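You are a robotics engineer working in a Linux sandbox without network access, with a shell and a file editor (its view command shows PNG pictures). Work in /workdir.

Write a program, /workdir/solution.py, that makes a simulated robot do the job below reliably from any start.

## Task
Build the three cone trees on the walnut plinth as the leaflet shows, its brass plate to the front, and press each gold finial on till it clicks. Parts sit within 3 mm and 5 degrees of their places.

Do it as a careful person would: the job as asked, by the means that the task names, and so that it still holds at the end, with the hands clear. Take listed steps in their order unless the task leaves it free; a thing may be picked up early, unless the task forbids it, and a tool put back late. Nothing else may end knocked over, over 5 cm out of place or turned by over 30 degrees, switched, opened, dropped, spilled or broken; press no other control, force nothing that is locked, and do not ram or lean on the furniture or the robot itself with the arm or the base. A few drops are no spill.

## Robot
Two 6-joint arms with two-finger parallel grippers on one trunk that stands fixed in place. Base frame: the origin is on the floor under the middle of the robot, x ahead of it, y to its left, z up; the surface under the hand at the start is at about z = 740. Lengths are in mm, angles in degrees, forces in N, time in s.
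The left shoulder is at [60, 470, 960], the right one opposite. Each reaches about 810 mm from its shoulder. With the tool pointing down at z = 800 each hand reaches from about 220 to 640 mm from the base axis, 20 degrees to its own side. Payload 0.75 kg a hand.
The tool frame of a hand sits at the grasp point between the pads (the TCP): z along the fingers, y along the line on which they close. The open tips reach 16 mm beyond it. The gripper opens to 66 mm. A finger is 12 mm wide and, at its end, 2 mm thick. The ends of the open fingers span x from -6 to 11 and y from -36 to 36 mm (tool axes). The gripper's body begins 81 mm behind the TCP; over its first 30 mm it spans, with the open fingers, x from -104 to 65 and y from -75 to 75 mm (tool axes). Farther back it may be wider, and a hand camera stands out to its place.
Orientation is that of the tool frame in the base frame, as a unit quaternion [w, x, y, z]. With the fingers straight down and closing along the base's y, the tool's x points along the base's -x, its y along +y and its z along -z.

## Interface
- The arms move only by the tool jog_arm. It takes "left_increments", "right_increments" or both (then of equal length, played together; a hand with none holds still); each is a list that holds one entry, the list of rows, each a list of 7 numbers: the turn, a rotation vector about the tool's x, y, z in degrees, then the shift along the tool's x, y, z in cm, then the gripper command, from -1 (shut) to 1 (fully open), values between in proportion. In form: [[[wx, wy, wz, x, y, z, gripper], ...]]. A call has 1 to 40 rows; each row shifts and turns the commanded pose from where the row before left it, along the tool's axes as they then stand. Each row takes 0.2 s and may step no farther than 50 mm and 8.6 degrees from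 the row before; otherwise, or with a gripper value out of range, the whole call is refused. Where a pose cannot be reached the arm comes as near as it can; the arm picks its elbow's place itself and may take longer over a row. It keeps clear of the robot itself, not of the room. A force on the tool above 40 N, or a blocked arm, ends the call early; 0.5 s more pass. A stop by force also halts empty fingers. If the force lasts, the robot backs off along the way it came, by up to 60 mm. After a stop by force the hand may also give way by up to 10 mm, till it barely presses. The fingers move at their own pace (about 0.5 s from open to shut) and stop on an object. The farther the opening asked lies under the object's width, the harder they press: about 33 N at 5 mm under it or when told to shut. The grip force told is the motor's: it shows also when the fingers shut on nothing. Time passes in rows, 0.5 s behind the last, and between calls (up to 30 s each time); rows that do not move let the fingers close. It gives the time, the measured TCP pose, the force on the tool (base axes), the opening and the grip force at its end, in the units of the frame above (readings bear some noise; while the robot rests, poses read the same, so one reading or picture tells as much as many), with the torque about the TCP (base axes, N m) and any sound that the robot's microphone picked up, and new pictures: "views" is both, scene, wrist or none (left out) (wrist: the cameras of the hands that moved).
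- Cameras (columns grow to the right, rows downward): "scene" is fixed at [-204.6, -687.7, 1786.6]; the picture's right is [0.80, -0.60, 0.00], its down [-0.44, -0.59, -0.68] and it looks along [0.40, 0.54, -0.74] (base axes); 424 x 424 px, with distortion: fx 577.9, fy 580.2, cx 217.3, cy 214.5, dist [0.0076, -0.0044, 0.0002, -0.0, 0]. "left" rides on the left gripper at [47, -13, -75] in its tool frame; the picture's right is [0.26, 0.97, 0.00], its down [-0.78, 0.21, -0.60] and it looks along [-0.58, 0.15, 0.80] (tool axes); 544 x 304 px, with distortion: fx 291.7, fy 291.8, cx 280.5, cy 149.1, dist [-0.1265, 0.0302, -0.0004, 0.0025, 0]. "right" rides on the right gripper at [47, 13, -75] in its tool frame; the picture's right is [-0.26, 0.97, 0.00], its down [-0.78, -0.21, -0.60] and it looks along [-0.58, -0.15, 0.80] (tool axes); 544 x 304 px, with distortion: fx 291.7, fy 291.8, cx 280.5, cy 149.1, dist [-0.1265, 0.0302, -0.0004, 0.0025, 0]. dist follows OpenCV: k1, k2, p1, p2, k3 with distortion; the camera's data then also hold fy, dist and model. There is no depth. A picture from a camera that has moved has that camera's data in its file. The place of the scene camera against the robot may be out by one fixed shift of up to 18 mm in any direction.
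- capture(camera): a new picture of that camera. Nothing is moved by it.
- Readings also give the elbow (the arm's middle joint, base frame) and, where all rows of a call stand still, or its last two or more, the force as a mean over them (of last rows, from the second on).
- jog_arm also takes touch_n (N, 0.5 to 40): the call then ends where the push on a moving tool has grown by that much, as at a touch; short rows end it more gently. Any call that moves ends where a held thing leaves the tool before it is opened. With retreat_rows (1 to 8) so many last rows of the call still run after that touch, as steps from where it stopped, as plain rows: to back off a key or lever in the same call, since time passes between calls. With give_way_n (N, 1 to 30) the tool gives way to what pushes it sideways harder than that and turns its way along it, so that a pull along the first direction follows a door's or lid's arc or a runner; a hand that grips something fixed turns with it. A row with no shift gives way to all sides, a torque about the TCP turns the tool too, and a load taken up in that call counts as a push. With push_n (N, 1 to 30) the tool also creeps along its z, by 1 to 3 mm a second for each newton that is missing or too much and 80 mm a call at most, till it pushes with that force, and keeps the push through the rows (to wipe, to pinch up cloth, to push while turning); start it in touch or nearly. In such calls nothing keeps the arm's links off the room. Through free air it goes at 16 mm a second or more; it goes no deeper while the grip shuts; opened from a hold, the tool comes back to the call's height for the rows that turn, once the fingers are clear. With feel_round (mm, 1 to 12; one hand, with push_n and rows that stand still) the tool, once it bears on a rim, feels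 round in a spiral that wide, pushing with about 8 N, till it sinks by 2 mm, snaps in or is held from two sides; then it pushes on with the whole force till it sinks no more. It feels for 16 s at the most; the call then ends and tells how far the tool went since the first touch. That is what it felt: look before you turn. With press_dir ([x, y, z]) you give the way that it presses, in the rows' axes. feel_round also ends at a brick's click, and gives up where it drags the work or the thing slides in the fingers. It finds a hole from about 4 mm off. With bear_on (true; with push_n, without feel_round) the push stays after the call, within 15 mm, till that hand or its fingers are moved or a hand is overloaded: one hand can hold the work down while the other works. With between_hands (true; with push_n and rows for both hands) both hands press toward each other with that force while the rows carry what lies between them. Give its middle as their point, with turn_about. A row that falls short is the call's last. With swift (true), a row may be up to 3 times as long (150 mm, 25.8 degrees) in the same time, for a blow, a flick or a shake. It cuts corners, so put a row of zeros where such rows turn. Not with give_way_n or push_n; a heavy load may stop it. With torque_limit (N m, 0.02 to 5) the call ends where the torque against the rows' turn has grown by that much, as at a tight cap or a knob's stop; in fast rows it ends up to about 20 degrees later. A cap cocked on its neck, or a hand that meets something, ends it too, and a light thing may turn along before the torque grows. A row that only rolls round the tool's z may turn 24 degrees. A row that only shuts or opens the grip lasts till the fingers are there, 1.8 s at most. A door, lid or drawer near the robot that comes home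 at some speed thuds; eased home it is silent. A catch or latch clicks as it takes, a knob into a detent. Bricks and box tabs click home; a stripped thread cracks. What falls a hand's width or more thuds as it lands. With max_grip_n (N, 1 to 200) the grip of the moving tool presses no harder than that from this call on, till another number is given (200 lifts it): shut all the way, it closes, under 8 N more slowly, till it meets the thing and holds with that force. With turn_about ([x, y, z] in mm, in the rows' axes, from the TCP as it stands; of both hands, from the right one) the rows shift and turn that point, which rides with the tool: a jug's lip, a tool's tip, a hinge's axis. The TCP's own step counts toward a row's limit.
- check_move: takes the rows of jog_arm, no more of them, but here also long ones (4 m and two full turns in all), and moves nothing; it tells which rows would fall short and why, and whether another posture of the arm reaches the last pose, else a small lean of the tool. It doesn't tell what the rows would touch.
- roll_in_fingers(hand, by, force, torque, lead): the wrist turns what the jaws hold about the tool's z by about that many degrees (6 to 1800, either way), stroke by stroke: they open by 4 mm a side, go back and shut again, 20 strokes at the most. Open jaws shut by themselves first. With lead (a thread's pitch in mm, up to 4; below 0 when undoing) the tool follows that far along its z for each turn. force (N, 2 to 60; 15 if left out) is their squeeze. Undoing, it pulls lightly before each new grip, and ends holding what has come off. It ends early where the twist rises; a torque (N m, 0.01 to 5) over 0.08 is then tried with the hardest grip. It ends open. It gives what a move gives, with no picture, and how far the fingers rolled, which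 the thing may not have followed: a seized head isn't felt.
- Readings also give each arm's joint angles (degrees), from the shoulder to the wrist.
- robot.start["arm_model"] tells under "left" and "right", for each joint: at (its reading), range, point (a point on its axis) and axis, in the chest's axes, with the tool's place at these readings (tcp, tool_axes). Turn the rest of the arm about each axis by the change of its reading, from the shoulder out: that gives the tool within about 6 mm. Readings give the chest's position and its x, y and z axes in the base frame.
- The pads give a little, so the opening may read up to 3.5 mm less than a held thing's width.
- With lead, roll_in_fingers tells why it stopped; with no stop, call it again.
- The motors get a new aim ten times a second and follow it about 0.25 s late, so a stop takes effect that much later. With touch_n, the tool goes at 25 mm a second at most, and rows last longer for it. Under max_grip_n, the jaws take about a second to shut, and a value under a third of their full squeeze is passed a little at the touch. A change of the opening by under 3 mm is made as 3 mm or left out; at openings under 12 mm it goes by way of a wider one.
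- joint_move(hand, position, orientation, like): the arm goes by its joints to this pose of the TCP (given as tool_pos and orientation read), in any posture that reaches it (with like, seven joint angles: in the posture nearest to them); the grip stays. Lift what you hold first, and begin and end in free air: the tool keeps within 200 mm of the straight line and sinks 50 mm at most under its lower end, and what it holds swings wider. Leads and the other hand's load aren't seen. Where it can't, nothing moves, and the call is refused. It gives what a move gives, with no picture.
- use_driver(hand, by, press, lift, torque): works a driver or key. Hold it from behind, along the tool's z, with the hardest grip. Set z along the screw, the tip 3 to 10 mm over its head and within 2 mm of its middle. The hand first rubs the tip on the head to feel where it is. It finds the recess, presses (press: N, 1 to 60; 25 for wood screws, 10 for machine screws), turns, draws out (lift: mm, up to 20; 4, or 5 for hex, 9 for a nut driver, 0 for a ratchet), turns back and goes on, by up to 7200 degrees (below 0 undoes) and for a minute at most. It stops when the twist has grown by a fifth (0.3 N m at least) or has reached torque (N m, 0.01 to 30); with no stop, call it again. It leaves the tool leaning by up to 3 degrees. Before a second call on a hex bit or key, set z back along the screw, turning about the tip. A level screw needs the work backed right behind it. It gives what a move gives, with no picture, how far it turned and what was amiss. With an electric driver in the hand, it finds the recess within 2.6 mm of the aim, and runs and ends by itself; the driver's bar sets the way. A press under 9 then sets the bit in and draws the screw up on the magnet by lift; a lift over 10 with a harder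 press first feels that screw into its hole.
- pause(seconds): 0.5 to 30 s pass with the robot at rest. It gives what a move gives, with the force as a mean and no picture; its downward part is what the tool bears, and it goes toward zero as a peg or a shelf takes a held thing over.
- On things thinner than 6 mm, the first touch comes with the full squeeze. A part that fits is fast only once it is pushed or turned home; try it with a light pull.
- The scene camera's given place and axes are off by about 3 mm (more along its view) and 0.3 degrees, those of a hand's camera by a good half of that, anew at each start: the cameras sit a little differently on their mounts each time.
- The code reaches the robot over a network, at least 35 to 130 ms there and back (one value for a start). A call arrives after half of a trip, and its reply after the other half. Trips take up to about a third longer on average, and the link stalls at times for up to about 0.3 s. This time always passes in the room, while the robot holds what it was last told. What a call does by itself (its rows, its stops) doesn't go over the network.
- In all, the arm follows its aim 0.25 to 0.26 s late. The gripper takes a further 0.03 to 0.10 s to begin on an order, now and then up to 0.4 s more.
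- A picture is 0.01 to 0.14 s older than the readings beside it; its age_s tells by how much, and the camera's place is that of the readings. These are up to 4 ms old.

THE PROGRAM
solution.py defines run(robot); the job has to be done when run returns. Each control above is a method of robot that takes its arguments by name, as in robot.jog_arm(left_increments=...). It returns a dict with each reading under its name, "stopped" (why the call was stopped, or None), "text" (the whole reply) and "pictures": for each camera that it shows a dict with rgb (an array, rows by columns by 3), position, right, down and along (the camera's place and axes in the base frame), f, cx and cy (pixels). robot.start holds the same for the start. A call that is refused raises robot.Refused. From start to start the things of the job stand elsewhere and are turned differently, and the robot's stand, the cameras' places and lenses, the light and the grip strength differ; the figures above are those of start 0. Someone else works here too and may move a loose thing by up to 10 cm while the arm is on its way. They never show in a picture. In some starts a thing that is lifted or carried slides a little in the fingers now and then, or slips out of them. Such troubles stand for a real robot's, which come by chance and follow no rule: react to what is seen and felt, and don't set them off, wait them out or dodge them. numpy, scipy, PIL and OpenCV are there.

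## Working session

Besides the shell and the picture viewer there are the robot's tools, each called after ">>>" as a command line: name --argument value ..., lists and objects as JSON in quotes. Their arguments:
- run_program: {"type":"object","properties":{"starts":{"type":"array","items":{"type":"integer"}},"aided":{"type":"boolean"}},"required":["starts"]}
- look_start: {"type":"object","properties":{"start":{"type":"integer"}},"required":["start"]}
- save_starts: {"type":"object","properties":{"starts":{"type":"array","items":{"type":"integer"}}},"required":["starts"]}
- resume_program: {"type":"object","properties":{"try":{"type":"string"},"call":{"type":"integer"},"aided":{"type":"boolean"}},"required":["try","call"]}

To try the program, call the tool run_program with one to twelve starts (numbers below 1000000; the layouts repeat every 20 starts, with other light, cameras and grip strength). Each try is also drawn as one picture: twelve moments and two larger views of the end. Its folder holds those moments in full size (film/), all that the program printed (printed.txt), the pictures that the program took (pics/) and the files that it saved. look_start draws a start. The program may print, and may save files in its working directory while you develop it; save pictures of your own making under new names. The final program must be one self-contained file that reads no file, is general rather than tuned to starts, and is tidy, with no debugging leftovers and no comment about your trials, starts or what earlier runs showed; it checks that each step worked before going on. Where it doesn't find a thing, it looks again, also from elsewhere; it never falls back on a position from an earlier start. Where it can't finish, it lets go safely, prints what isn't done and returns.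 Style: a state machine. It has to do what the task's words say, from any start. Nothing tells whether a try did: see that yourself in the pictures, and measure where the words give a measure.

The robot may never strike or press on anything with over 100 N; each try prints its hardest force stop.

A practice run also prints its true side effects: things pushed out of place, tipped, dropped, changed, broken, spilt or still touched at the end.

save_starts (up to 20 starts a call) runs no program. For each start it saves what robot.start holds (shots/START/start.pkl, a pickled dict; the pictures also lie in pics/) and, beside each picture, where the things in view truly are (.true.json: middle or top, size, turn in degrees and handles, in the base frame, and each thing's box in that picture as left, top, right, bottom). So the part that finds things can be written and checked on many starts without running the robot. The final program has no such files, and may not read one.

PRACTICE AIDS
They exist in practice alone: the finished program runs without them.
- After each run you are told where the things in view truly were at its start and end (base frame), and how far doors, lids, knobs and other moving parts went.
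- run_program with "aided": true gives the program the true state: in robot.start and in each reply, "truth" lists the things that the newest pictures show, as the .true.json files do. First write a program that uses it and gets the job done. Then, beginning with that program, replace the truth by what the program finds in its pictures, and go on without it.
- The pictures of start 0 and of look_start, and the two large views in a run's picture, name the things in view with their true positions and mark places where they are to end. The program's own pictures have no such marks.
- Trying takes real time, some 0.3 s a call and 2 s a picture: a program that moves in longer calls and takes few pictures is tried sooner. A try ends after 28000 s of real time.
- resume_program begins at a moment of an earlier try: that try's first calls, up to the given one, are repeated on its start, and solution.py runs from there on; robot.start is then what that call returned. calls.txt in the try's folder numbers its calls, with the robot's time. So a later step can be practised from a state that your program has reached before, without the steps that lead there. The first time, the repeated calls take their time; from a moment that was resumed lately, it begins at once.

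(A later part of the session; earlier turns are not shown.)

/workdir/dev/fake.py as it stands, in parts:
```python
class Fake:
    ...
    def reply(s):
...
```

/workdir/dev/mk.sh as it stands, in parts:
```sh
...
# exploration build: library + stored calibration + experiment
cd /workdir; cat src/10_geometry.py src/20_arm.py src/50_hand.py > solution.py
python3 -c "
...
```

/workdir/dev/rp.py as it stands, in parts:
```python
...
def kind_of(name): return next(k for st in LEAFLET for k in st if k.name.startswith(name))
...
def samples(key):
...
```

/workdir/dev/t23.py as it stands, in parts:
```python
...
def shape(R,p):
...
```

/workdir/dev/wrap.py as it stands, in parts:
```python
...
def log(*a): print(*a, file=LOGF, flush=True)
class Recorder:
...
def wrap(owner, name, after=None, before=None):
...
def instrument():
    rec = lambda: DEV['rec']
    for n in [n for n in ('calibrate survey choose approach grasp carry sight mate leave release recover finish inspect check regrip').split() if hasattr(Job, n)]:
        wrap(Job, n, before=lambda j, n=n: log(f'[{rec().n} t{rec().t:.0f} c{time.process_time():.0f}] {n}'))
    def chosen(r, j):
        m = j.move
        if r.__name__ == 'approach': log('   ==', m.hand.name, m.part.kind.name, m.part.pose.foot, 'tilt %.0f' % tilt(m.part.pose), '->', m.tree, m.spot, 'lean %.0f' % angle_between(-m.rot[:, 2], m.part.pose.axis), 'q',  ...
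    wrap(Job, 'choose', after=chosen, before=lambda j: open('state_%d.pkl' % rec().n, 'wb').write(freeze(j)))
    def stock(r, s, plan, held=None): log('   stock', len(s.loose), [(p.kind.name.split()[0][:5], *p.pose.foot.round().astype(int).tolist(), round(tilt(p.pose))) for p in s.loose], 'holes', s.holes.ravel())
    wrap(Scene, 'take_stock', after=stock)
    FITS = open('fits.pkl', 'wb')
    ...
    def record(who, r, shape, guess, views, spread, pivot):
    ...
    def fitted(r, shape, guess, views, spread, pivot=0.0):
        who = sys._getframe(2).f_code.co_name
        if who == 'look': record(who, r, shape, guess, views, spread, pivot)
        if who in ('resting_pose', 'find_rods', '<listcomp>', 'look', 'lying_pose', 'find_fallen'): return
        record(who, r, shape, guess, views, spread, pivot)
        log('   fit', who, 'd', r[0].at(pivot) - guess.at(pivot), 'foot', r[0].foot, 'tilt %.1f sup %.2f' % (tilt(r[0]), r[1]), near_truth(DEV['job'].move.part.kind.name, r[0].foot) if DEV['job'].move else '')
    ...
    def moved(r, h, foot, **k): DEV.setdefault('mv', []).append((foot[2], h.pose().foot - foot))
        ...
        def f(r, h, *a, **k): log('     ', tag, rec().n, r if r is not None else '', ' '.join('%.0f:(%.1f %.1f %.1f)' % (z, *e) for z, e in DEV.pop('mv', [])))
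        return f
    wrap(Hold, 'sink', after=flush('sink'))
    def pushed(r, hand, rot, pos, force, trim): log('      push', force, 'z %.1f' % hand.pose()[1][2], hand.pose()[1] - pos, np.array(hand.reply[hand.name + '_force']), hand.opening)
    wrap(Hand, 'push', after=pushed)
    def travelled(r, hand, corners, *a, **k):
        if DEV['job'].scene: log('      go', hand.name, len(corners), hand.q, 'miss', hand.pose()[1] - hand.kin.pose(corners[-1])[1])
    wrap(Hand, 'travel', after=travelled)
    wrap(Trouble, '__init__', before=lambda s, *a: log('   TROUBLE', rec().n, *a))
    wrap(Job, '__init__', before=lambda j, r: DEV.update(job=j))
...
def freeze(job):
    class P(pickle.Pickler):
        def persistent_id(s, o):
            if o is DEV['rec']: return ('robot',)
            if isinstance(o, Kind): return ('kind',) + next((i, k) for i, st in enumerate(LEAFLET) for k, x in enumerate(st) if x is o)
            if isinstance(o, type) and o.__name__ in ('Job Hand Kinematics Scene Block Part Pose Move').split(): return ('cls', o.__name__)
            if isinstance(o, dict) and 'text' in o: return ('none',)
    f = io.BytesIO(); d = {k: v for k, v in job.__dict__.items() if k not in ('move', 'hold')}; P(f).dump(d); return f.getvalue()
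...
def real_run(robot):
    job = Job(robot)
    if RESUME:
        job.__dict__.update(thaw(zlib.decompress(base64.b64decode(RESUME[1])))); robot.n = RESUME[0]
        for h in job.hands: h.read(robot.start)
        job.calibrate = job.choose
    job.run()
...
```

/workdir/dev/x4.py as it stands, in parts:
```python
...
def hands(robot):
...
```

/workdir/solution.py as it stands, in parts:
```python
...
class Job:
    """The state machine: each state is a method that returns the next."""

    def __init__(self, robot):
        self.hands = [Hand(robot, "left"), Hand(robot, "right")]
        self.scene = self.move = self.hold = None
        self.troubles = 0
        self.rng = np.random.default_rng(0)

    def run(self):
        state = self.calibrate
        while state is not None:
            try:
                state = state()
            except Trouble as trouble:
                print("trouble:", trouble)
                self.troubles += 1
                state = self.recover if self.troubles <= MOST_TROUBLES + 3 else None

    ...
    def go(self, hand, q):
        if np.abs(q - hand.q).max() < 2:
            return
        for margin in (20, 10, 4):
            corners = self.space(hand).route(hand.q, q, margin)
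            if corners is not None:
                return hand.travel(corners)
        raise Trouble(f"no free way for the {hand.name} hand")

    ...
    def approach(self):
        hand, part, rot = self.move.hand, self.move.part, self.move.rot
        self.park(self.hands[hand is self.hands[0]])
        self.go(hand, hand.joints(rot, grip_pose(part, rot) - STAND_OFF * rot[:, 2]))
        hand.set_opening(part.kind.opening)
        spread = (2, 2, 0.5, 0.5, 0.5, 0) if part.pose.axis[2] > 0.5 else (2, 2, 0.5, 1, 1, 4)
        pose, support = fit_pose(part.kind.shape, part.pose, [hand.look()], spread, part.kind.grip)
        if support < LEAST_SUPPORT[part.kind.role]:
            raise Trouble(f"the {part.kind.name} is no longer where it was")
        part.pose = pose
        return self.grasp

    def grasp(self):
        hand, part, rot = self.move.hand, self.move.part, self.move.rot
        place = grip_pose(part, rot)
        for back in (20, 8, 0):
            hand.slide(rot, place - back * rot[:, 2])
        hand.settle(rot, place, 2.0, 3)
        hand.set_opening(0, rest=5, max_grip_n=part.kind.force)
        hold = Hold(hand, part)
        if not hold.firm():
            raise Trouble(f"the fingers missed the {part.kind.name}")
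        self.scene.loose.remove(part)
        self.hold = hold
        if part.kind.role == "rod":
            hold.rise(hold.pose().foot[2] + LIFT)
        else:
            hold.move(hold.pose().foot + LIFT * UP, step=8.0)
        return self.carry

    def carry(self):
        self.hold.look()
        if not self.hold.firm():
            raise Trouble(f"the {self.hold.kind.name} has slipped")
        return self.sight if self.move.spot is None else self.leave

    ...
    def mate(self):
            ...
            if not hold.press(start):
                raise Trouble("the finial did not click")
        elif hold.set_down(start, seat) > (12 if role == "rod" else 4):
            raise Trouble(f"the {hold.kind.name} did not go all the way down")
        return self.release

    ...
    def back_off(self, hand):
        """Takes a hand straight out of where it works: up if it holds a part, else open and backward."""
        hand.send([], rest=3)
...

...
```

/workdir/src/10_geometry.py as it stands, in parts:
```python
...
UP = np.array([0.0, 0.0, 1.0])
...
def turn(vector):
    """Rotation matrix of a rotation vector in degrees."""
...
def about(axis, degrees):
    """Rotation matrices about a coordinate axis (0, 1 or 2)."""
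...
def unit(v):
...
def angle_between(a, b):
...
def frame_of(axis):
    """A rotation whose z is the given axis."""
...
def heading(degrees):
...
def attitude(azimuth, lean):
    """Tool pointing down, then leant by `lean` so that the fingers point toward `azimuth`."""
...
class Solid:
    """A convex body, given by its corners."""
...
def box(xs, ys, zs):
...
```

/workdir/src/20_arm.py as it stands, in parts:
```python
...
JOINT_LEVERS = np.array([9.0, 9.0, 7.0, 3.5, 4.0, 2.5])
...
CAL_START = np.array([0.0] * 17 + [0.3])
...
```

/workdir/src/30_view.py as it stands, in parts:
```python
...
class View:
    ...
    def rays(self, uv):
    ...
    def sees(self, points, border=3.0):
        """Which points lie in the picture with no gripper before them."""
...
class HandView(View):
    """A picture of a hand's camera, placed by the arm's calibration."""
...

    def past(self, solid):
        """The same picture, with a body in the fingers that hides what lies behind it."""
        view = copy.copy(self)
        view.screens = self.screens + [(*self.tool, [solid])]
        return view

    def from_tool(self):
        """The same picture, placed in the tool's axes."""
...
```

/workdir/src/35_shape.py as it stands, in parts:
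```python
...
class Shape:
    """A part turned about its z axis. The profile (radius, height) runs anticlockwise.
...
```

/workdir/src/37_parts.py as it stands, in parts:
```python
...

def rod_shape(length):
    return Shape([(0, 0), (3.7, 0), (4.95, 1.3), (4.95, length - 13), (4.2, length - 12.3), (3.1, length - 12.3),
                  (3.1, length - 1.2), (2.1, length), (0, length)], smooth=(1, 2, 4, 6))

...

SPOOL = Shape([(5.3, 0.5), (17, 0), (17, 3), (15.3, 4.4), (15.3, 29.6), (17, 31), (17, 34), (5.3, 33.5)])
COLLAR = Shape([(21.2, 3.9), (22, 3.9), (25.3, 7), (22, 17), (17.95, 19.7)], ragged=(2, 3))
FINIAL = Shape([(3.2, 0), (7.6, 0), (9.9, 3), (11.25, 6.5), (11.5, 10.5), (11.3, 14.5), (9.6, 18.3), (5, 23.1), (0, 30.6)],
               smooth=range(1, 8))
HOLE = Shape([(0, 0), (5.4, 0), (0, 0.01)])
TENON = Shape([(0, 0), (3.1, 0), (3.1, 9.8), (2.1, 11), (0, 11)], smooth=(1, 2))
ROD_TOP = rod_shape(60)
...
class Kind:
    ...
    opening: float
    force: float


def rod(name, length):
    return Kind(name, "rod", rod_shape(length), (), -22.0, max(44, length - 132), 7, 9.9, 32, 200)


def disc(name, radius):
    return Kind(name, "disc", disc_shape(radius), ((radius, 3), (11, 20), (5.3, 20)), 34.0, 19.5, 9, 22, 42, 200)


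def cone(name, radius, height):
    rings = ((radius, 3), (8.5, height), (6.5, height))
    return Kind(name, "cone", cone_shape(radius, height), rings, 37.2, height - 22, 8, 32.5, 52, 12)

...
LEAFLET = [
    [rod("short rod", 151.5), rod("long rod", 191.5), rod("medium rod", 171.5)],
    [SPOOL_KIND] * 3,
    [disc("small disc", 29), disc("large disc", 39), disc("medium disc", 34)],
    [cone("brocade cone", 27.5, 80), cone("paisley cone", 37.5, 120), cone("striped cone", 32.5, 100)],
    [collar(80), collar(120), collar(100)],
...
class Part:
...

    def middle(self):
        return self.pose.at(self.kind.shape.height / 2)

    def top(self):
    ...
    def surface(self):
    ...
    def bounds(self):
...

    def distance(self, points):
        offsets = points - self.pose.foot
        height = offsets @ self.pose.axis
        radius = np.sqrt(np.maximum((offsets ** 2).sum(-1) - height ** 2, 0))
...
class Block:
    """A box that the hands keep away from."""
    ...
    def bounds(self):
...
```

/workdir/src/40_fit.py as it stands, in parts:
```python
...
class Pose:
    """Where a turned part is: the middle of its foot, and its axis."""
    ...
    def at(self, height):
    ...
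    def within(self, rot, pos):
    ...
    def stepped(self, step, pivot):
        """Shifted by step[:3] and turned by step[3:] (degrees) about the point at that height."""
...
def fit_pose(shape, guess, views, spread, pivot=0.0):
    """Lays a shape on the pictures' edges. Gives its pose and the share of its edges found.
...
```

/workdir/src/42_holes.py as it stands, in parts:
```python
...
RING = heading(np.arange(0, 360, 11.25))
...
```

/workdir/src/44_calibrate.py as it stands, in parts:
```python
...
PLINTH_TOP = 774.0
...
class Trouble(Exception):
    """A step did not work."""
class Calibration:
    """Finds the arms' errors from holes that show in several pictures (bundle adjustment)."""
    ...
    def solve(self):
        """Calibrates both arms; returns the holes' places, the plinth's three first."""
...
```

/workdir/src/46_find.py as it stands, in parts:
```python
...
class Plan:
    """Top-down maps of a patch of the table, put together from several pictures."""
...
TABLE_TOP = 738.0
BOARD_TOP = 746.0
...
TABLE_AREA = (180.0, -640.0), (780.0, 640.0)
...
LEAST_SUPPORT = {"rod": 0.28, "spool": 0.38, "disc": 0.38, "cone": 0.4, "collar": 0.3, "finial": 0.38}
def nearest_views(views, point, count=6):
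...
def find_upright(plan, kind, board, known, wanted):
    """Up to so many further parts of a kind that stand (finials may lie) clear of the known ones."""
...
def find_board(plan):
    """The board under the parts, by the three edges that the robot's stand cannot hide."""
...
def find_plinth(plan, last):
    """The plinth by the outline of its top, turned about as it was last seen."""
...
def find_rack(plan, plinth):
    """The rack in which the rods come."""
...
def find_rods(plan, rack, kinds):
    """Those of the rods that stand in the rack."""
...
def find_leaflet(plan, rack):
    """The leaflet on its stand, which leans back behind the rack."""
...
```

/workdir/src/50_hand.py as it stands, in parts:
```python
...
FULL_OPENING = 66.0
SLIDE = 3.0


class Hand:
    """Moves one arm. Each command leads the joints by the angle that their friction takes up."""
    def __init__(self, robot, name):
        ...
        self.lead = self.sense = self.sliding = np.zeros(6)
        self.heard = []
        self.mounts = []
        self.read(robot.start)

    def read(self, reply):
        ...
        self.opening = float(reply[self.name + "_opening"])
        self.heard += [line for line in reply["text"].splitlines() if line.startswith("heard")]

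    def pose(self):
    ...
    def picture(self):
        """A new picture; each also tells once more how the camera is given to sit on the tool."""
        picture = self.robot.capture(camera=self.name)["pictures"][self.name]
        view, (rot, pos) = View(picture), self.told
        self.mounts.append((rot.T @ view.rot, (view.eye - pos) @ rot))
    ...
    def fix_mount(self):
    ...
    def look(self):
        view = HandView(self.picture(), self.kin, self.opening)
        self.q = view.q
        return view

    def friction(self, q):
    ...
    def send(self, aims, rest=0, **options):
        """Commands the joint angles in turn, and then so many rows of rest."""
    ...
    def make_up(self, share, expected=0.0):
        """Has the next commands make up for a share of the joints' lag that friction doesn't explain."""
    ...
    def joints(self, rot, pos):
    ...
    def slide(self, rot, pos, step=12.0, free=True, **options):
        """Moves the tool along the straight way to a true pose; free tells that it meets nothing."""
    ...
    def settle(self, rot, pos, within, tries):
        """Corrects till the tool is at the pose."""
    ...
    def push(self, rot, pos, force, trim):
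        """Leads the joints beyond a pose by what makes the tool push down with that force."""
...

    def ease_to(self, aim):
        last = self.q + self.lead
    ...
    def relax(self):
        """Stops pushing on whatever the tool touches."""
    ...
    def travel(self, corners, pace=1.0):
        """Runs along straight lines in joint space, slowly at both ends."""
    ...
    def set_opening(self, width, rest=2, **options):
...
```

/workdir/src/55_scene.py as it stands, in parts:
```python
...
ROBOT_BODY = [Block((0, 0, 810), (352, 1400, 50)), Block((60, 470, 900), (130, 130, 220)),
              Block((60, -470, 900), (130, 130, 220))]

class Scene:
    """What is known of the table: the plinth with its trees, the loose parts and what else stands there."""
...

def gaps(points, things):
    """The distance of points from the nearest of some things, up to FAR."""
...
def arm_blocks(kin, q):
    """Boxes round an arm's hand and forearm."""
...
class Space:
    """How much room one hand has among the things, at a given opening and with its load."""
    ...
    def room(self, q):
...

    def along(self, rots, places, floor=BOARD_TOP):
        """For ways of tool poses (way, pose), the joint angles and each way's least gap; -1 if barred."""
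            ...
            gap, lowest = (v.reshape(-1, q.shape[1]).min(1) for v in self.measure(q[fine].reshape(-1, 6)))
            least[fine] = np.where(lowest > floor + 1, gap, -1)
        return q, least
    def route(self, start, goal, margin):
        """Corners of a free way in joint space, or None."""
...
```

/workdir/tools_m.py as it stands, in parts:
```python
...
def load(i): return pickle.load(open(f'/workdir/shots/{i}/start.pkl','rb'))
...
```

View /workdir/tmp/a.png

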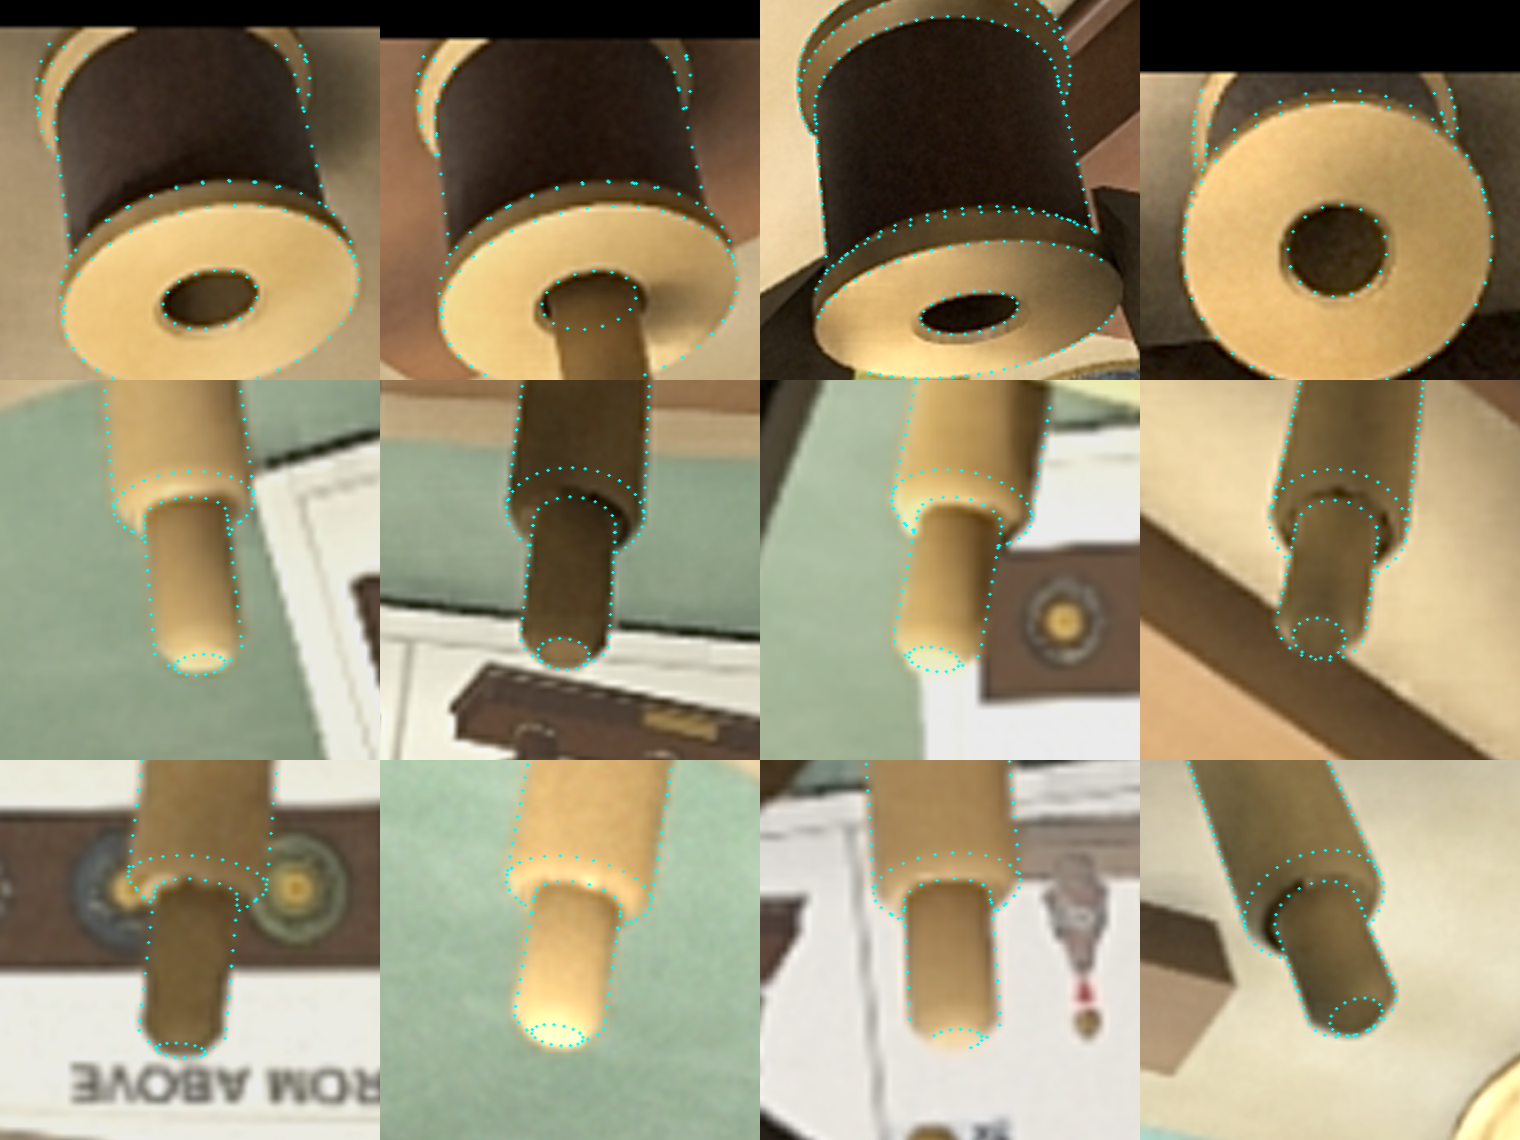

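```bash
cd /workdir; python3 - <<'E'
p='src/37_parts.py'; s=open(p).read()
s=s.replace("""    return Shape([(0, 0), (3.7, 0), (4.95, 1.3), (4.95, length - 13), (4.2, length - 12.3), (3.1, length - 12.3),
                  (3.1, length - 1.2), (2.1, length), (0, length)], smooth=(1, 2, 4, 6))""","""    shoulder = length - TENON_LENGTH
    return Shape([(0, 0), (3.7, 0), (4.95, 1.3), (4.95, shoulder - 0.9), (4.05, shoulder), (2.95, shoulder),
                  (2.95, length - 1.2), (1.7, length), (0, length)], smooth=(1, 2, 4, 6))""")
s=s.replace("def rod_shape(length):","TENON_LENGTH = 11.2\n\n\ndef rod_shape(length):")
s=s.replace("SPOOL = Shape([(5.3, 0.5), (17, 0), (17, 3), (15.3, 4.4), (15.3, 29.6), (17, 31), (17, 34), (5.3, 33.5)])","SPOOL = Shape([(5.5, 0.8), (17.1, 0), (17.1, 3.1), (15.3, 4.8), (15.3, 29.4), (17.1, 31.1), (17.1, 34.2), (5.5, 33.4)])")
s=s.replace("TENON = Shape([(0, 0), (3.1, 0), (3.1, 9.8), (2.1, 11), (0, 11)], smooth=(1, 2))","TENON = Shape([(0, 0), (2.95, 0), (2.95, 10), (1.7, TENON_LENGTH), (0, TENON_LENGTH)], smooth=(2,))")
open(p,'w').write(s)
E
cat > dev/t35.py <<'E'
exec(open('/workdir/dev/opt.py').read())
for f in samples('cone'):
    if f['who']=='see_seated':
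        k=kind_of(f['name']); g=Pose(*f['guess']); q,s=fit_pose(k.shape,g,f['V'],(2,2,2.5,1.5,1.5,0),k.grip)
        t=min((t for t in f['truth'] if 'cone' in t['name'] and f['name'].split()[0] in t['name']),key=lambda t:0,default=None)
        print(f['run'][-2:],f['n'],f['name'][:7],'top',q.at(k.shape.height)-g.at(k.shape.height),'foot',q.foot-g.foot,'%.2f'%s,t and (t['centre'],t['tilt'],t['centre'][2]-811-k.shape.height/2))
F=samples('TENON')
for f in F:
    q,s=fit_pose(TENON,Pose(*f['guess']),f['V'],f['spread'],11.2); print(f['run'][-2:],f['n'],q.at(11.2)-Pose(*f['pose']).at(11),'%.2f was %.2f'%(s,f['support']))
E
python3 dev/t35.py; ls runs/023_start44; cat runs/023_start44/*.txt | grep -i -B2 -A25 "at the end" | head -60 | cut -c1-200
```

```text
41 636 paisley top [-1.13 -0.09 -1.63] foot [-0.93 -0.26 -1.63] 0.78 ([403.0, -110.0, 871.0], 0, np.float64(0.0))
41 673 striped top [-2.   -1.57 -2.45] foot [-0.9  -0.91 -2.45] 0.79 ([402.0, -7.0, 861.0], 0, np.float64(0.0))
41 707 brocade top [-1.14 -1.09  0.3 ] foot [-0.45 -0.97  0.31] 0.80 ([404.0, -216.0, 851.0], 0, np.float64(0.0))
42 675 paisley top [-1.48 -1.37  1.15] foot [-1.35 -2.36  1.16] 0.68 ([402.0, -66.0, 874.0], 0, np.float64(3.0))
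42 708 brocade top [-0.87  0.12 -0.48] foot [-1.13 -0.18 -0.48] 0.68 ([404.0, -166.0, 851.0], 0, np.float64(0.0))
42 744 striped top [-1.08 -0.56 -1.03] foot [-1.03 -0.43 -1.03] 0.76 ([404.0, 41.0, 861.0], 0, np.float64(0.0))
44 579 paisley top [ 0.14 -0.45  0.19] foot [0.26 0.14 0.19] 0.76 ([404.0, 37.0, 871.0], 0, np.float64(0.0))
44 614 brocade top [-0.32 -0.32  1.04] foot [-0.28  0.44  1.05] 0.69 ([405.0, -67.0, 851.0], 0, np.float64(0.0))
44 718 striped top [-0.5  -0.47  0.52] foot [-0.6  -0.06  0.52] 0.72 ([405.0, 141.0, 861.0], 0, np.float64(0.0))
45 692 paisley top [-0.87 -0.61 -0.32] foot [-0.09  0.15 -0.31] 0.77 ([354.0, 37.0, 871.0], 0, np.float64(0.0))
47 508 brocade top [-0.84  0.67  0.15] foot [-0.22  0.02  0.15] 0.83 ([354.0, -14.0, 851.0], 0, np.float64(0.0))
47 550 paisley top [-1.11 -0.74 -0.92] foot [-0.52 -0.04 -0.91] 0.82 ([356.0, 86.0, 871.0], 0, np.float64(0.0))
47 590 striped top [-0.94 -0.01  0.3 ] foot [-0.03  0.07  0.31] 0.76 ([354.0, 193.0, 861.0], 0, np.float64(0.0))
49 564 brocade top [-0.23  1.46 -0.38] foot [ 0.52  0.29 -0.36] 0.79 ([404.0, -13.0, 851.0], 0, np.float64(0.0))
49 611 paisley top [ 0.8  -0.42  0.18] foot [1.17 1.07 0.19] 0.76 ([406.0, 89.0, 871.0], 0, np.float64(0.0))
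49 650 striped top [-1.17  0.55  0.41] foot [-1.28 -0.36  0.41] 0.68 ([404.0, 196.0, 861.0], 0, np.float64(0.0))
41 785 [-0.05  0.03  0.17] 0.54 was 0.47
41 819 [ 0.09 -0.1   0.04] 0.46 was 0.46
41 900 [-0.04 -0.01 -0.1 ] 0.51 was 0.42
42 758 [-0.15  0.06  0.52] 0.54 was 0.47
42 814 [-0.04  0.04  0.05] 0.51 was 0.53
44 736 [ 0.03 -0.03  0.22] 0.52 was 0.51
44 767 [0.01 0.02 0.04] 0.68 was 0.56
44 801 [0.01 0.02 0.1 ] 0.60 was 0.52
44 888 [-7.32 -2.8  -0.04] 0.16 was 0.43
44 922 [-0.02  0.02  0.12] 0.62 was 0.53
44 1010 [-0.  -0.   0.2] 0.00 was 0.00
44 1087 [-0.03 -0.89  0.39] 0.34 was 0.34
47 604 [0.01 0.02 0.13] 0.47 was 0.43
47 639 [ 0.02 -0.02  0.08] 0.59 was 0.54
49 664 [0.02 0.01 0.26] 0.44 was 0.43
calls.txt
film
film.png
fits.pkl
log.txt
pics
printed.txt
solution.py
state_1022.pkl
state_1074.pkl
state_122.pkl
state_157.pkl
state_209.pkl
state_258.pkl
state_330.pkl
state_383.pkl
state_431.pkl
state_48.pkl
state_491.pkl
state_537.pkl
state_579.pkl
state_614.pkl
state_718.pkl
state_753.pkl
state_788.pkl
state_823.pkl
state_84.pkl
state_872.pkl
state_909.pkl
state_944.pkl
tape.pkl
```

```bash
cd /workdir; for s in 41 42 44 45 47 49; do awk '/== .* cone/{f=1} /== .* collar/{f=0} f' runs/023_start$s/log.txt | grep -B1 "\] release" | grep sink | sed "s/^ */$s /" | awk '{printf "%s %s %s ", $1,$3,$4; for(i=NF-11;i<=NF;i++) if(i>4) printf "%s ", $i; print ""}'; done; awk '/== .* paisley/{f=1} /== .* brocade/{f=0} f' runs/023_start42/log.txt | cut -c1-700 | head -40
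```

```text
41 632 True 815:(-1.1 0.1 -2.5) 
41 669 True 816:(-0.5 0.1 -0.4) 813:(-0.6 -0.2 -2.1) 
41 703 True 812:(0.2 -0.6 -0.9) 
42 671 False 810:(2.1 1.6 2.4) 808:(3.0 2.6 5.2) 807:(1.9 2.3 5.2) 807:(1.6 2.0 5.1) 
42 704 True 815:(-0.8 -0.8 -1.7) 812:(-0.3 0.1 -1.0) 
42 740 True 811:(0.0 0.4 -0.6) 
44 575 True 811:(1.2 1.1 0.8) 
44 610 True 816:(-0.2 -0.1 -3.0) 814:(0.1 -0.2 -0.6) 811:(0.4 0.9 -0.2) 
44 714 False 811:(-0.0 0.3 2.1) 808:(0.8 1.6 3.6) 808:(0.7 1.3 3.6) 808:(0.9 2.0 3.8) 
45 688 True 816:(1.1 0.1 0.8) 813:(0.2 0.3 -1.9) 
47 504 True 813:(-0.1 -0.1 -2.4) 
47 546 True 811:(0.3 0.4 -0.3) 
47 586 True 812:(0.4 -0.4 -0.8) 810:(1.4 -0.5 1.4) 
49 560 True 816:(0.2 -0.6 -2.0) 814:(0.0 -0.9 0.5) 811:(0.8 0.0 -0.2) 
49 607 False 810:(0.5 1.5 2.2) 808:(0.7 1.5 3.9) 808:(0.6 1.0 3.9) 808:(0.5 0.6 3.9) 
49 646 True 812:(-1.1 -0.6 -1.0) 
   == right paisley cone [ 528.3 -312.7  745.5] tilt 0 -> 1 None lean 25 q [ 14.4  23.3 103.7  19.5  32.  -38.5]
[629 t821 c58] approach
      go right 2 [ 12.8  13.3 105.9  16.5  40.1 -36.4] miss [-1.1  0.6  0.5]
   fit approach d [ 0.6  0.5 -0.1] foot [ 528.8 -312.5  745.4] tilt 0.2 sup 0.79 T[525.0, -315.0, 806.0] 0
[632 t827 c58] grasp
   grip [5.7 0.  7.9] lean 25.7 open 30.6 y off 0.3
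[637 t834 c58] carry
   held 638 [ 2.2 -0.7 10.3] lean 23.9 side -0.1 sup 0.60 open 30.6 mid [ 534.1 -308.4  848.4] T[526.0, -314.0, 850.0] 0
[638 t834 c58] sight
      go right 2 [50.4 21.8 76.3 -1.7 79.8 -5.7] miss [ 1.3  1.  -1.8]
   held 640 [ 2.2 -0.7 10.3] lean 23.9 side -0.1 sup 0.51 open 30.6 mid [ 360.5 -122.4  930.2] T[353.0, -128.0, 933.0] 23
      go right 2 [58.3 29.4 66.9 -0.9 69.2  0.4] miss [-0.1  2.8 -3.9]
   held 642 [ 2.1 -0.8 10.5] lean 24.0 side -0.1 sup 0.60 open 31.0 mid [350.8  -8.8 919.3] T[343.0, -15.0, 922.0] 11
   fit see_mark d [ 1.  -1.7 -0.8] foot [408.5 -58.2 883.3] tilt 1.0 sup 0.58 T[343.0, -15.0, 922.0] 11
[642 t841 c59] mate
   TROUBLE 642 a move was refused: row 9 steps farther than a row can; nothing moved
[642 t841 c59] recover
[643 t843 c59] carry
   held 644 [ 2.1 -0.8 10.5] lean 24.0 side -0.1 sup 0.59 open 30.6 mid [350.7  -8.9 919.3] T[343.0, -15.0, 922.0] 11
[644 t843 c59] sight
      go right 1 [57.3 35.1 63.  -4.1 80.6 58. ] miss [-0.7  1.3 -5.2]
   held 646 [ 2.1 -0.8 10.4] lean 23.9 side -0.1 sup 0.59 open 30.6 mid [341.1 -36.5 884.9] T[333.0, -38.0, 888.0] 22
      go right 2 [51.6 30.3 70.6 -0.4 81.2 23.9] miss [-0.6 -0.  -5.2]
   held 648 [ 2.1 -0.7 10.5] lean 24.0 side -0.1 sup 0.55 open 30.6 mid [352.2 -94.1 889.8] T[344.0, -98.0, 893.0] 27
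   fit see_mark d [-0.4 -0.3  0.3] foot [407.8 -58.5 883.7] tilt 0.7 sup 0.59 T[344.0, -98.0, 893.0] 27
[648 t849 c59] mate
      go right 2 [50.4 19.1 66.9 -1.1 70.4  3.5] miss [ 1.   1.  -4.9]
   held 650 [ 2.2 -0.7 10.5] lean 24.0 side -0.1 sup 0.62 open 30.6 mid [ 407.8  -57.9 1015.5] T[399.0, -64.0, 1017.0] 2
      sink 667 True 790:(0.1 1.5 -1.4) 949:(-0.0 0.2 -5.0) 936:(0.3 0.3 -3.8) 928:(-0.4 -0.3 -2.0) 920:(-1.4 0.1 -1.6) 912:(-1.5 -0.8 -1.6) 904:(0.0 -0.2 -0.7) 896:(-0.0 -0.1 -1.0) 888:(-1.1 -0.2 -2.0) 880:(-0.4 0.2 -1.5) 872:(-0.8 0.0 -2.5) 864:(0.3 -0.4 -1.9) 856:(-0.9 -0.8 -2.7) 848:(0.2 -0.4 -3.1) 840:(0.1 -0.4 -3.5) 832:(0.3 -0.2 -2.3) 824:(-0.7 -0.7 -3.4) 816:(0.9 -0.6 -2.9)
      sink 671 False 810:(2.1 1.6 2.4) 808:(3.0 2.6 5.2) 807:(1.9 2.3 5.2) 807:(1.6 2.0 5.1)
[671 t872 c60] release
   fit see_seated d [-0.2 -0.5  0.1] foot [411.2 -58.8 810.4] tilt 0.7 sup 0.60 T[402.0, -66.0, 874.0] 0
[675 t877 c60] choose
```

```bash
cd /workdir; cat > dev/t35.py <<'E'
exec(open('/workdir/dev/opt.py').read())
for f in samples('TENON'):
    q,s=fit_pose(TENON,Pose(*f['guess']),f['V'],f['spread'],11.2); top=q.at(11.2)
    k=min(LEAFLET[3],key=lambda k:abs(811.2+k.shape.height+12.3-top[2]))
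    g=Pose([top[0],top[1],811.2]); c,s2=fit_pose(k.shape,g,f['V'],(1.5,1.5,2,1,1,0),k.shape.height)
    print(f['run'][-2:],f['n'],k.name[:7],'%.2f %.2f'%(s,s2),'tenon-cone',top-c.at(k.shape.height),'cone z %.1f tilt %.1f'%(c.foot[2]-811.2,angle_between(c.axis,UP)))
print()
for f in samples('cone'):
    if f['who']=='see_seated':
        k=kind_of(f['name']); g=Pose(*f['guess']); c,s=fit_pose(k.shape,g,f['V'],(2,2,2.5,1.5,1.5,0),k.grip)
        q,s2=fit_pose(TENON,Pose(c.at(k.shape.height+1.1)),f['V'],(1,1,2,.5,.5,0),11.2)
        print(f['run'][-2:],f['n'],k.name[:7],'%.2f %.2f'%(s2,s),q.at(11.2)-c.at(k.shape.height))
E
python3 dev/t35.py
```

```text
41 785 striped 0.54 0.54 tenon-cone [ 1.12  0.26 12.3 ] cone z 2.6 tilt 0.5
41 819 paisley 0.46 0.41 tenon-cone [-0.54  1.14 13.64] cone z 1.3 tilt 1.5
41 900 brocade 0.51 0.77 tenon-cone [ 1.11  0.25 12.42] cone z 0.8 tilt 0.6
42 758 paisley 0.54 0.63 tenon-cone [-0.37  2.12  9.98] cone z 3.1 tilt 1.3
42 814 paisley 0.51 0.67 tenon-cone [0.1  1.75 9.51] cone z 3.3 tilt 0.6
44 736 paisley 0.52 0.64 tenon-cone [-0.59 -1.25 12.34] cone z 0.8 tilt 0.4
44 767 brocade 0.68 0.79 tenon-cone [ 1.37 -0.01 12.34] cone z 0.4 tilt 0.1
44 801 striped 0.60 0.77 tenon-cone [-1.33  0.03 12.81] cone z 0.2 tilt 0.2
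44 888 paisley 0.16 0.50 tenon-cone [-5.1  -2.76 11.3 ] cone z 1.8 tilt 0.6
44 922 brocade 0.62 0.67 tenon-cone [ 0.87 -0.84 12.57] cone z 0.1 tilt 0.9
44 1010 striped 0.00 0.57 tenon-cone [ 0.13 -4.96 11.4 ] cone z 1.7 tilt 1.4
44 1087 striped 0.34 0.66 tenon-cone [-1.68 -5.7  11.26] cone z 1.3 tilt 0.1
47 604 brocade 0.47 0.71 tenon-cone [ 0.5   0.33 12.3 ] cone z 0.4 tilt 0.4
47 639 striped 0.59 0.69 tenon-cone [ 1.35 -0.1  12.44] cone z 0.3 tilt 0.2
49 664 striped 0.44 0.65 tenon-cone [ 1.03 -0.42 12.61] cone z 0.4 tilt 0.2

41 636 paisley 0.62 0.78 [ 0.77 -0.51 12.64]
41 673 striped 0.48 0.79 [ 0.62 -0.25 13.19]
41 707 brocade 0.46 0.80 [ 0.45  0.27 13.44]
42 675 paisley 0.64 0.68 [-0.85  0.85 10.78]
42 708 brocade 0.52 0.68 [ 0.39  0.12 13.05]
42 744 striped 0.66 0.76 [-0.5   0.33 12.04]
44 579 paisley 0.55 0.76 [ 0.14 -0.01 12.08]
44 614 brocade 0.49 0.69 [ 0.96 -0.21 12.67]
44 718 striped 0.64 0.72 [-0.94  0.32 12.65]
45 692 paisley 0.63 0.77 [ 0.5  -0.24 12.59]
47 508 brocade 0.64 0.83 [ 0.73  0.05 12.2 ]
47 550 paisley 0.73 0.82 [-0.03  0.31 13.24]
47 590 striped 0.63 0.76 [ 0.35  0.15 12.92]
49 564 brocade 0.56 0.79 [-0.17 -0.31 11.94]
49 611 paisley 0.70 0.76 [-0.29  0.02 12.51]
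49 650 striped 0.55 0.68 [ 0.55 -0.42 12.57]
```

```bash
cd /workdir; cp -r src tmp/src_023; python3 - <<'E'
def sub(p, a, b):
    s=open(p).read(); assert a in s, (p,a); open(p,'w').write(s.replace(a,b))

# ---- parts
p='src/37_parts.py'
sub(p,"""    force: float

""","""    force: float
    taper: float = 0.0

    def lying(self, spot, azimuth):
        \"\"\"The pose of such a part on its side, with its middle over a spot on the floor.\"\"\"
        axis = unit(heading(azimuth) - self.taper * UP)
        foot = spot - self.shape.height / 2 * axis * [1, 1, 0]
        return Pose(foot + self.shape.radius / np.hypot(1, self.taper) * UP, axis)

""")
sub(p,"height - 22, 8, 32.5, 52, 12)","height - 22, 8, 32.5, 52, 12, 0.235)")
sub(p,"""    def distance(self, points):
        return np.linalg.norm(np.maximum(np.abs((points - self.middle) @ self.rot) - self.half, 0), axis=-1)
""","""    def beyond(self, points):
        \"\"\"How far points lie outside each pair of faces.\"\"\"
        return np.abs((points - self.middle) @ self.rot) - self.half

    def distance(self, points):
        return np.linalg.norm(np.maximum(self.beyond(points), 0), axis=-1)
""")
sub(p,"""    def middle(self):
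        return self.pose.at""","""    def stands(self):
        return self.pose.axis[2] > 0.7

    def middle(self):
        return self.pose.at""")

# ---- views
p='src/30_view.py'
sub(p,'''    def past(self, solid):
        """The same picture, with a body in the fingers that hides what lies behind it."""
        view = copy.copy(self)
        view.screens = self.screens + [(*self.tool, [solid])]
        return view
''','''    def past(self, solid, rot=np.eye(3), pos=np.zeros(3)):
        """The same picture, with a body that hides what lies behind it."""
        view = copy.copy(self)
        view.screens = self.screens + [(rot, pos, [solid])]
        return view
''')

# ---- hand
p='src/50_hand.py'
sub(p,"""        self.heard = []
        self.mounts = []
""","""        self.clicked = False
        self.mounts = []
        self.view = None
""")
sub(p,"""        self.heard += [line for line in reply["text"].splitlines() if line.startswith("heard")]
""","""        self.listen(reply)

    def listen(self, reply):
        sounds = [line for line in reply["text"].splitlines() if line.startswith("heard")]
        self.clicked |= any("snap" in sound or "click" in sound for sound in sounds)
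""")
sub(p,"""        picture = self.robot.capture(camera=self.name)["pictures"][self.name]
""","""        reply = self.robot.capture(camera=self.name)
        self.listen(reply)
        picture = reply["pictures"][self.name]
""")
sub(p,"""        view = HandView(self.picture(), self.kin, self.opening)
        self.q = view.q
        return view
""","""        self.view = HandView(self.picture(), self.kin, self.opening)
        self.q = self.view.q
        return self.view
""")
sub(p,'''    def ease_to(self, aim):''','''    def bear_down(self, rot, pos, lowest):
        """Pushes straight down at a place, harder and harder, till it clicks or the tool gets that low."""
        trim = np.zeros(6)
        for force in np.arange(1.5, HARDEST_PUSH, 1.5):
            self.push(rot, pos * [1, 1, 0] + self.pose()[1] * UP, force, trim)
            place = self.pose()[1]
            stray = np.linalg.norm((place - pos)[:2])
            if self.clicked or place[2] < lowest or stray > 8:
                break
            if force < 5:
                pos = (pos + place) / 2
            share = 0.7 * (1 - 0.8 / max(stray, 0.8))
            trim = 0.95 * trim + share * (self.joints(rot, pos * [1, 1, 0] + place * UP) - self.q)
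        self.relax()

    def ease_to(self, aim):''')
sub(p,"SLIDE = 3.0\n","SLIDE = 3.0\nHARDEST_PUSH = 32.0\n")

# ---- scene
p='src/55_scene.py'
s=open(p).read()
a=s.index("class Scene:"); b=s.index("def gaps(")
s=s[:a]+'''# How far the rod's tip stands out of a cone that is right down, and how high other parts may sit.
PROTRUSION = 12.5
MOST_HEIGHT = {"rod": 4.0, "spool": 4.0, "disc": 4.0, "cone": 1.1, "collar": 4.0, "finial": 10.0}


def measured(shape, guess, views, spread):
    """The pose of a shape that has to be there, pivoted at its top."""
    pose, support = fit_pose(shape, guess, views, spread, shape.height)
    if support < 0.3:
        raise Trouble("the tree was not seen")
    return pose


def tenon_in(cone, views):
    """The pose of the rod's tip that stands out of a cone, and how well the pictures bear it out."""
    guess = Pose(cone.top() + (PROTRUSION - TENON_LENGTH) * UP)
    return fit_pose(TENON, guess, views, (0.9, 0.9, 1.5, 0.5, 0.5, 0), TENON_LENGTH)


class Scene:
    """What is known of the table: the plinth with its trees, the loose parts and what else stands there."""

    def __init__(self, holes, plan):
        self.trees = [[], [], []]
        self.unpressed = set()
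        self.place_plinth(np.array(holes[:3]) * [1, 1, 0] + PLINTH_TOP * UP)
        self.take_stock(plan)

    def place_plinth(self, holes):
        self.holes, across = holes, unit(holes[2] - holes[0])
        self.plinth = Block(holes[1] - 14 * UP, (98, 328, 28), np.column_stack([np.cross(across, UP), across, UP]))
        for hole, parts in zip(holes, self.trees):
            for part in parts:
                part.pose = Pose(hole + part.kind.seat * UP)

    def follow_plinth(self, plan):
        holes = find_plinth(plan, self.plinth)
        if np.abs(holes - self.holes).max() > 3.5:
            self.place_plinth(holes)

    def things(self):
        return [self.plinth, self.rack, self.leaflet] + self.loose + [part for tree in self.trees for part in tree]

    def floor_at(self, points):
        """The height of the table, board or plinth under some points."""
        over_board, over_plinth = (block.beyond(points)[..., :2].max(-1) < 0 for block in (self.board, self.plinth))
        return np.where(over_plinth, PLINTH_TOP, np.where(over_board, BOARD_TOP, TABLE_TOP))

    def step(self):
        """The leaflet's step that is under way."""
        return min(len(parts) for parts in self.trees)

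    def wanted(self):
        """The kinds that this step still calls for, by their trees."""
        step = self.step()
        return {tree: LEAFLET[step][tree] for tree, parts in enumerate(self.trees) if len(parts) == step < len(LEAFLET)}

    def missing(self, role, held=None):
        """The kinds of that role whose parts are not held, built in or known to lie somewhere."""
        kinds = [kind for step in LEAFLET for kind in step if kind.role == role]
        for part in self.things() + [held]:
            same = [kind for kind in kinds if isinstance(part, Part) and kind.name == part.kind.name]
            if same:
                kinds.remove(same[0])
        return kinds

    def take_stock(self, plan, held=None):
        """Finds the loose parts afresh."""
        self.board = find_board(plan)
        self.rack = find_rack(plan, self.plinth)
        self.leaflet = find_leaflet(plan, self.rack)
        self.loose = []
        self.loose += find_rods(plan, self.rack, self.missing("rod", held))
        for role in ("cone", "spool", "disc", "collar", "finial"):
            kinds = self.missing(role, held)
            for name in dict.fromkeys(kind.name for kind in kinds):
                same = [kind for kind in kinds if kind.name == name]
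                self.loose += find_upright(plan, same[0], self.board, self.things(), len(same))

    def way_onto(self, tree):
        """The pose in which a tree's next part belongs, and where its foot meets the tree on the way down."""
        hole, parts = self.holes[tree], self.trees[tree]
        entry = parts[0].top() if parts else hole
        height = LEAFLET[len(parts)][tree].seat
        lean = (entry - hole) * [1, 1, 0] / max(entry[2] - hole[2], 1)
        return Pose(hole + height * (UP + lean)), entry

    def threaded_on(self, part):
        """The tree that a loose part hangs or stands on, or None."""
        offsets = part.pose.foot - self.holes
        trees = np.flatnonzero(np.hypot(offsets[:, 0], offsets[:, 1]) < 12)
        return int(trees[0]) if len(trees) and part.stands() else None

    def see_top(self, tree, views):
        """Measures, in close views, the uppermost of a tree: its hole, its rod's tip or its finial."""
        parts, spread = self.trees[tree], (2.5, 2.5, 0.8, 0.8, 0.8, 0)
        if not parts:
            self.holes[tree] = measured(HOLE, Pose(self.holes[tree]), views, spread[:3] + (0, 0, 0)).foot
            return
        if len(parts) == len(LEAFLET):
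            parts[-1].pose = measured(FINIAL, parts[-1].pose, views, (2.5, 2.5, 2, 1, 1, 0))
            return
        rod = parts[0]
        if len(parts) > 3:
            cone = parts[3]
            cone.pose = measured(cone.kind.shape, cone.pose, views, spread)
            tenon, support = tenon_in(cone, views)
            top = tenon.at(TENON_LENGTH) if support > 0.3 else cone.top() + PROTRUSION * UP
        else:
            guess = Pose(rod.top() - ROD_TOP.height * rod.pose.axis, rod.pose.axis)
            top = measured(ROD_TOP, guess, views, spread).at(ROD_TOP.height)
        aside = (top - self.holes[tree]) * [1, 1, 0]
        self.holes[tree] += unit(aside) * max(np.linalg.norm(aside) - 4.5, 0)
        axis = unit(top - self.holes[tree] + 11 * UP)
        rod.pose = Pose(top - rod.kind.shape.height * axis, axis)

    def see_placed(self, tree, kind, views, height=0.0):
        """The part of that kind, if the pictures show it on a tree, about so high over its place."""
        guess = Pose(self.way_onto(tree)[0].at(height))
        spread, pivot = ((1, 1, 1, 1, 1, 0), 11) if kind.role == "rod" else ((2, 2, 2.5, 2, 2, 0), kind.grip)
        if kind.role == "collar":
            cone = self.trees[tree][3]
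            core = np.vstack([cone.top() + 7 * RING, cone.pose.foot + (cone.kind.shape.radius - 1.7) * RING])
            views = [view.past(Solid(core)) for view in views]
        pose, support = fit_pose(kind.shape, guess, views, spread, pivot)
        return Part(kind, pose) if support > LEAST_SUPPORT[kind.role] else None

    def book(self, tree, part, views):
        """Counts a part that was seen on a tree as built in if it sits as it should, else as loose."""
        role = part.kind.role
        height = part.pose.foot[2] - self.way_onto(tree)[0].foot[2]
        if role == "cone":
            tenon, support = tenon_in(part, views)
            height = part.top()[2] + PROTRUSION - tenon.at(TENON_LENGTH)[2] if support > 0.35 else height - 2
        seated = height < MOST_HEIGHT[role] and angle_between(part.pose.axis, UP) < (12 if role == "finial" else 6)
        (self.trees[tree] if seated else self.loose).append(part)
        if seated and role == "finial":
            self.unpressed.add(tree)
        return seated


'''+s[b:]
s=s.replace('''    def along(self, rots, places, floor=BOARD_TOP):''','''    def along(self, rots, places, floor=BOARD_TOP + 1):''').replace("np.where(lowest > floor + 1, gap, -1)","np.where(lowest > floor, gap, -1)")
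open(p,'w').write(s)
E
cat > src/60_plan.py <<'E'


# ----------------------------------------------------------------------------- choosing postures

AZIMUTHS = np.arange(-180, 180, 10.0)
LEANS = (35, 25, 45, 55, 70, 90, 10)
STAND_OFF = 65.0
DESCENT = 6.0
HOVER = 17.0
LIFT = 45.0
PAD_MIDDLE = 3.0
# A finial is pressed with the fingertips, which stand on its shoulders either side of the spike.
PRESS_OPENING = 13.0
PRESS_TIP = np.array([6.5, 0.0, 16.5])
SHOULDER = 21.5


def way_cost(q, gap, least=2.5):
    """Prefers room, and postures away from full stretch and from the joints' limits."""
    q = np.nan_to_num(q)
    excess = [(60 - q[..., 2]) / 22, (32 - q[..., 4]) / 9, (q[..., 4] - 105) / 9, np.abs(q[..., 3]) / 45,
              (np.abs(q[..., 5]) - 60) / 50]
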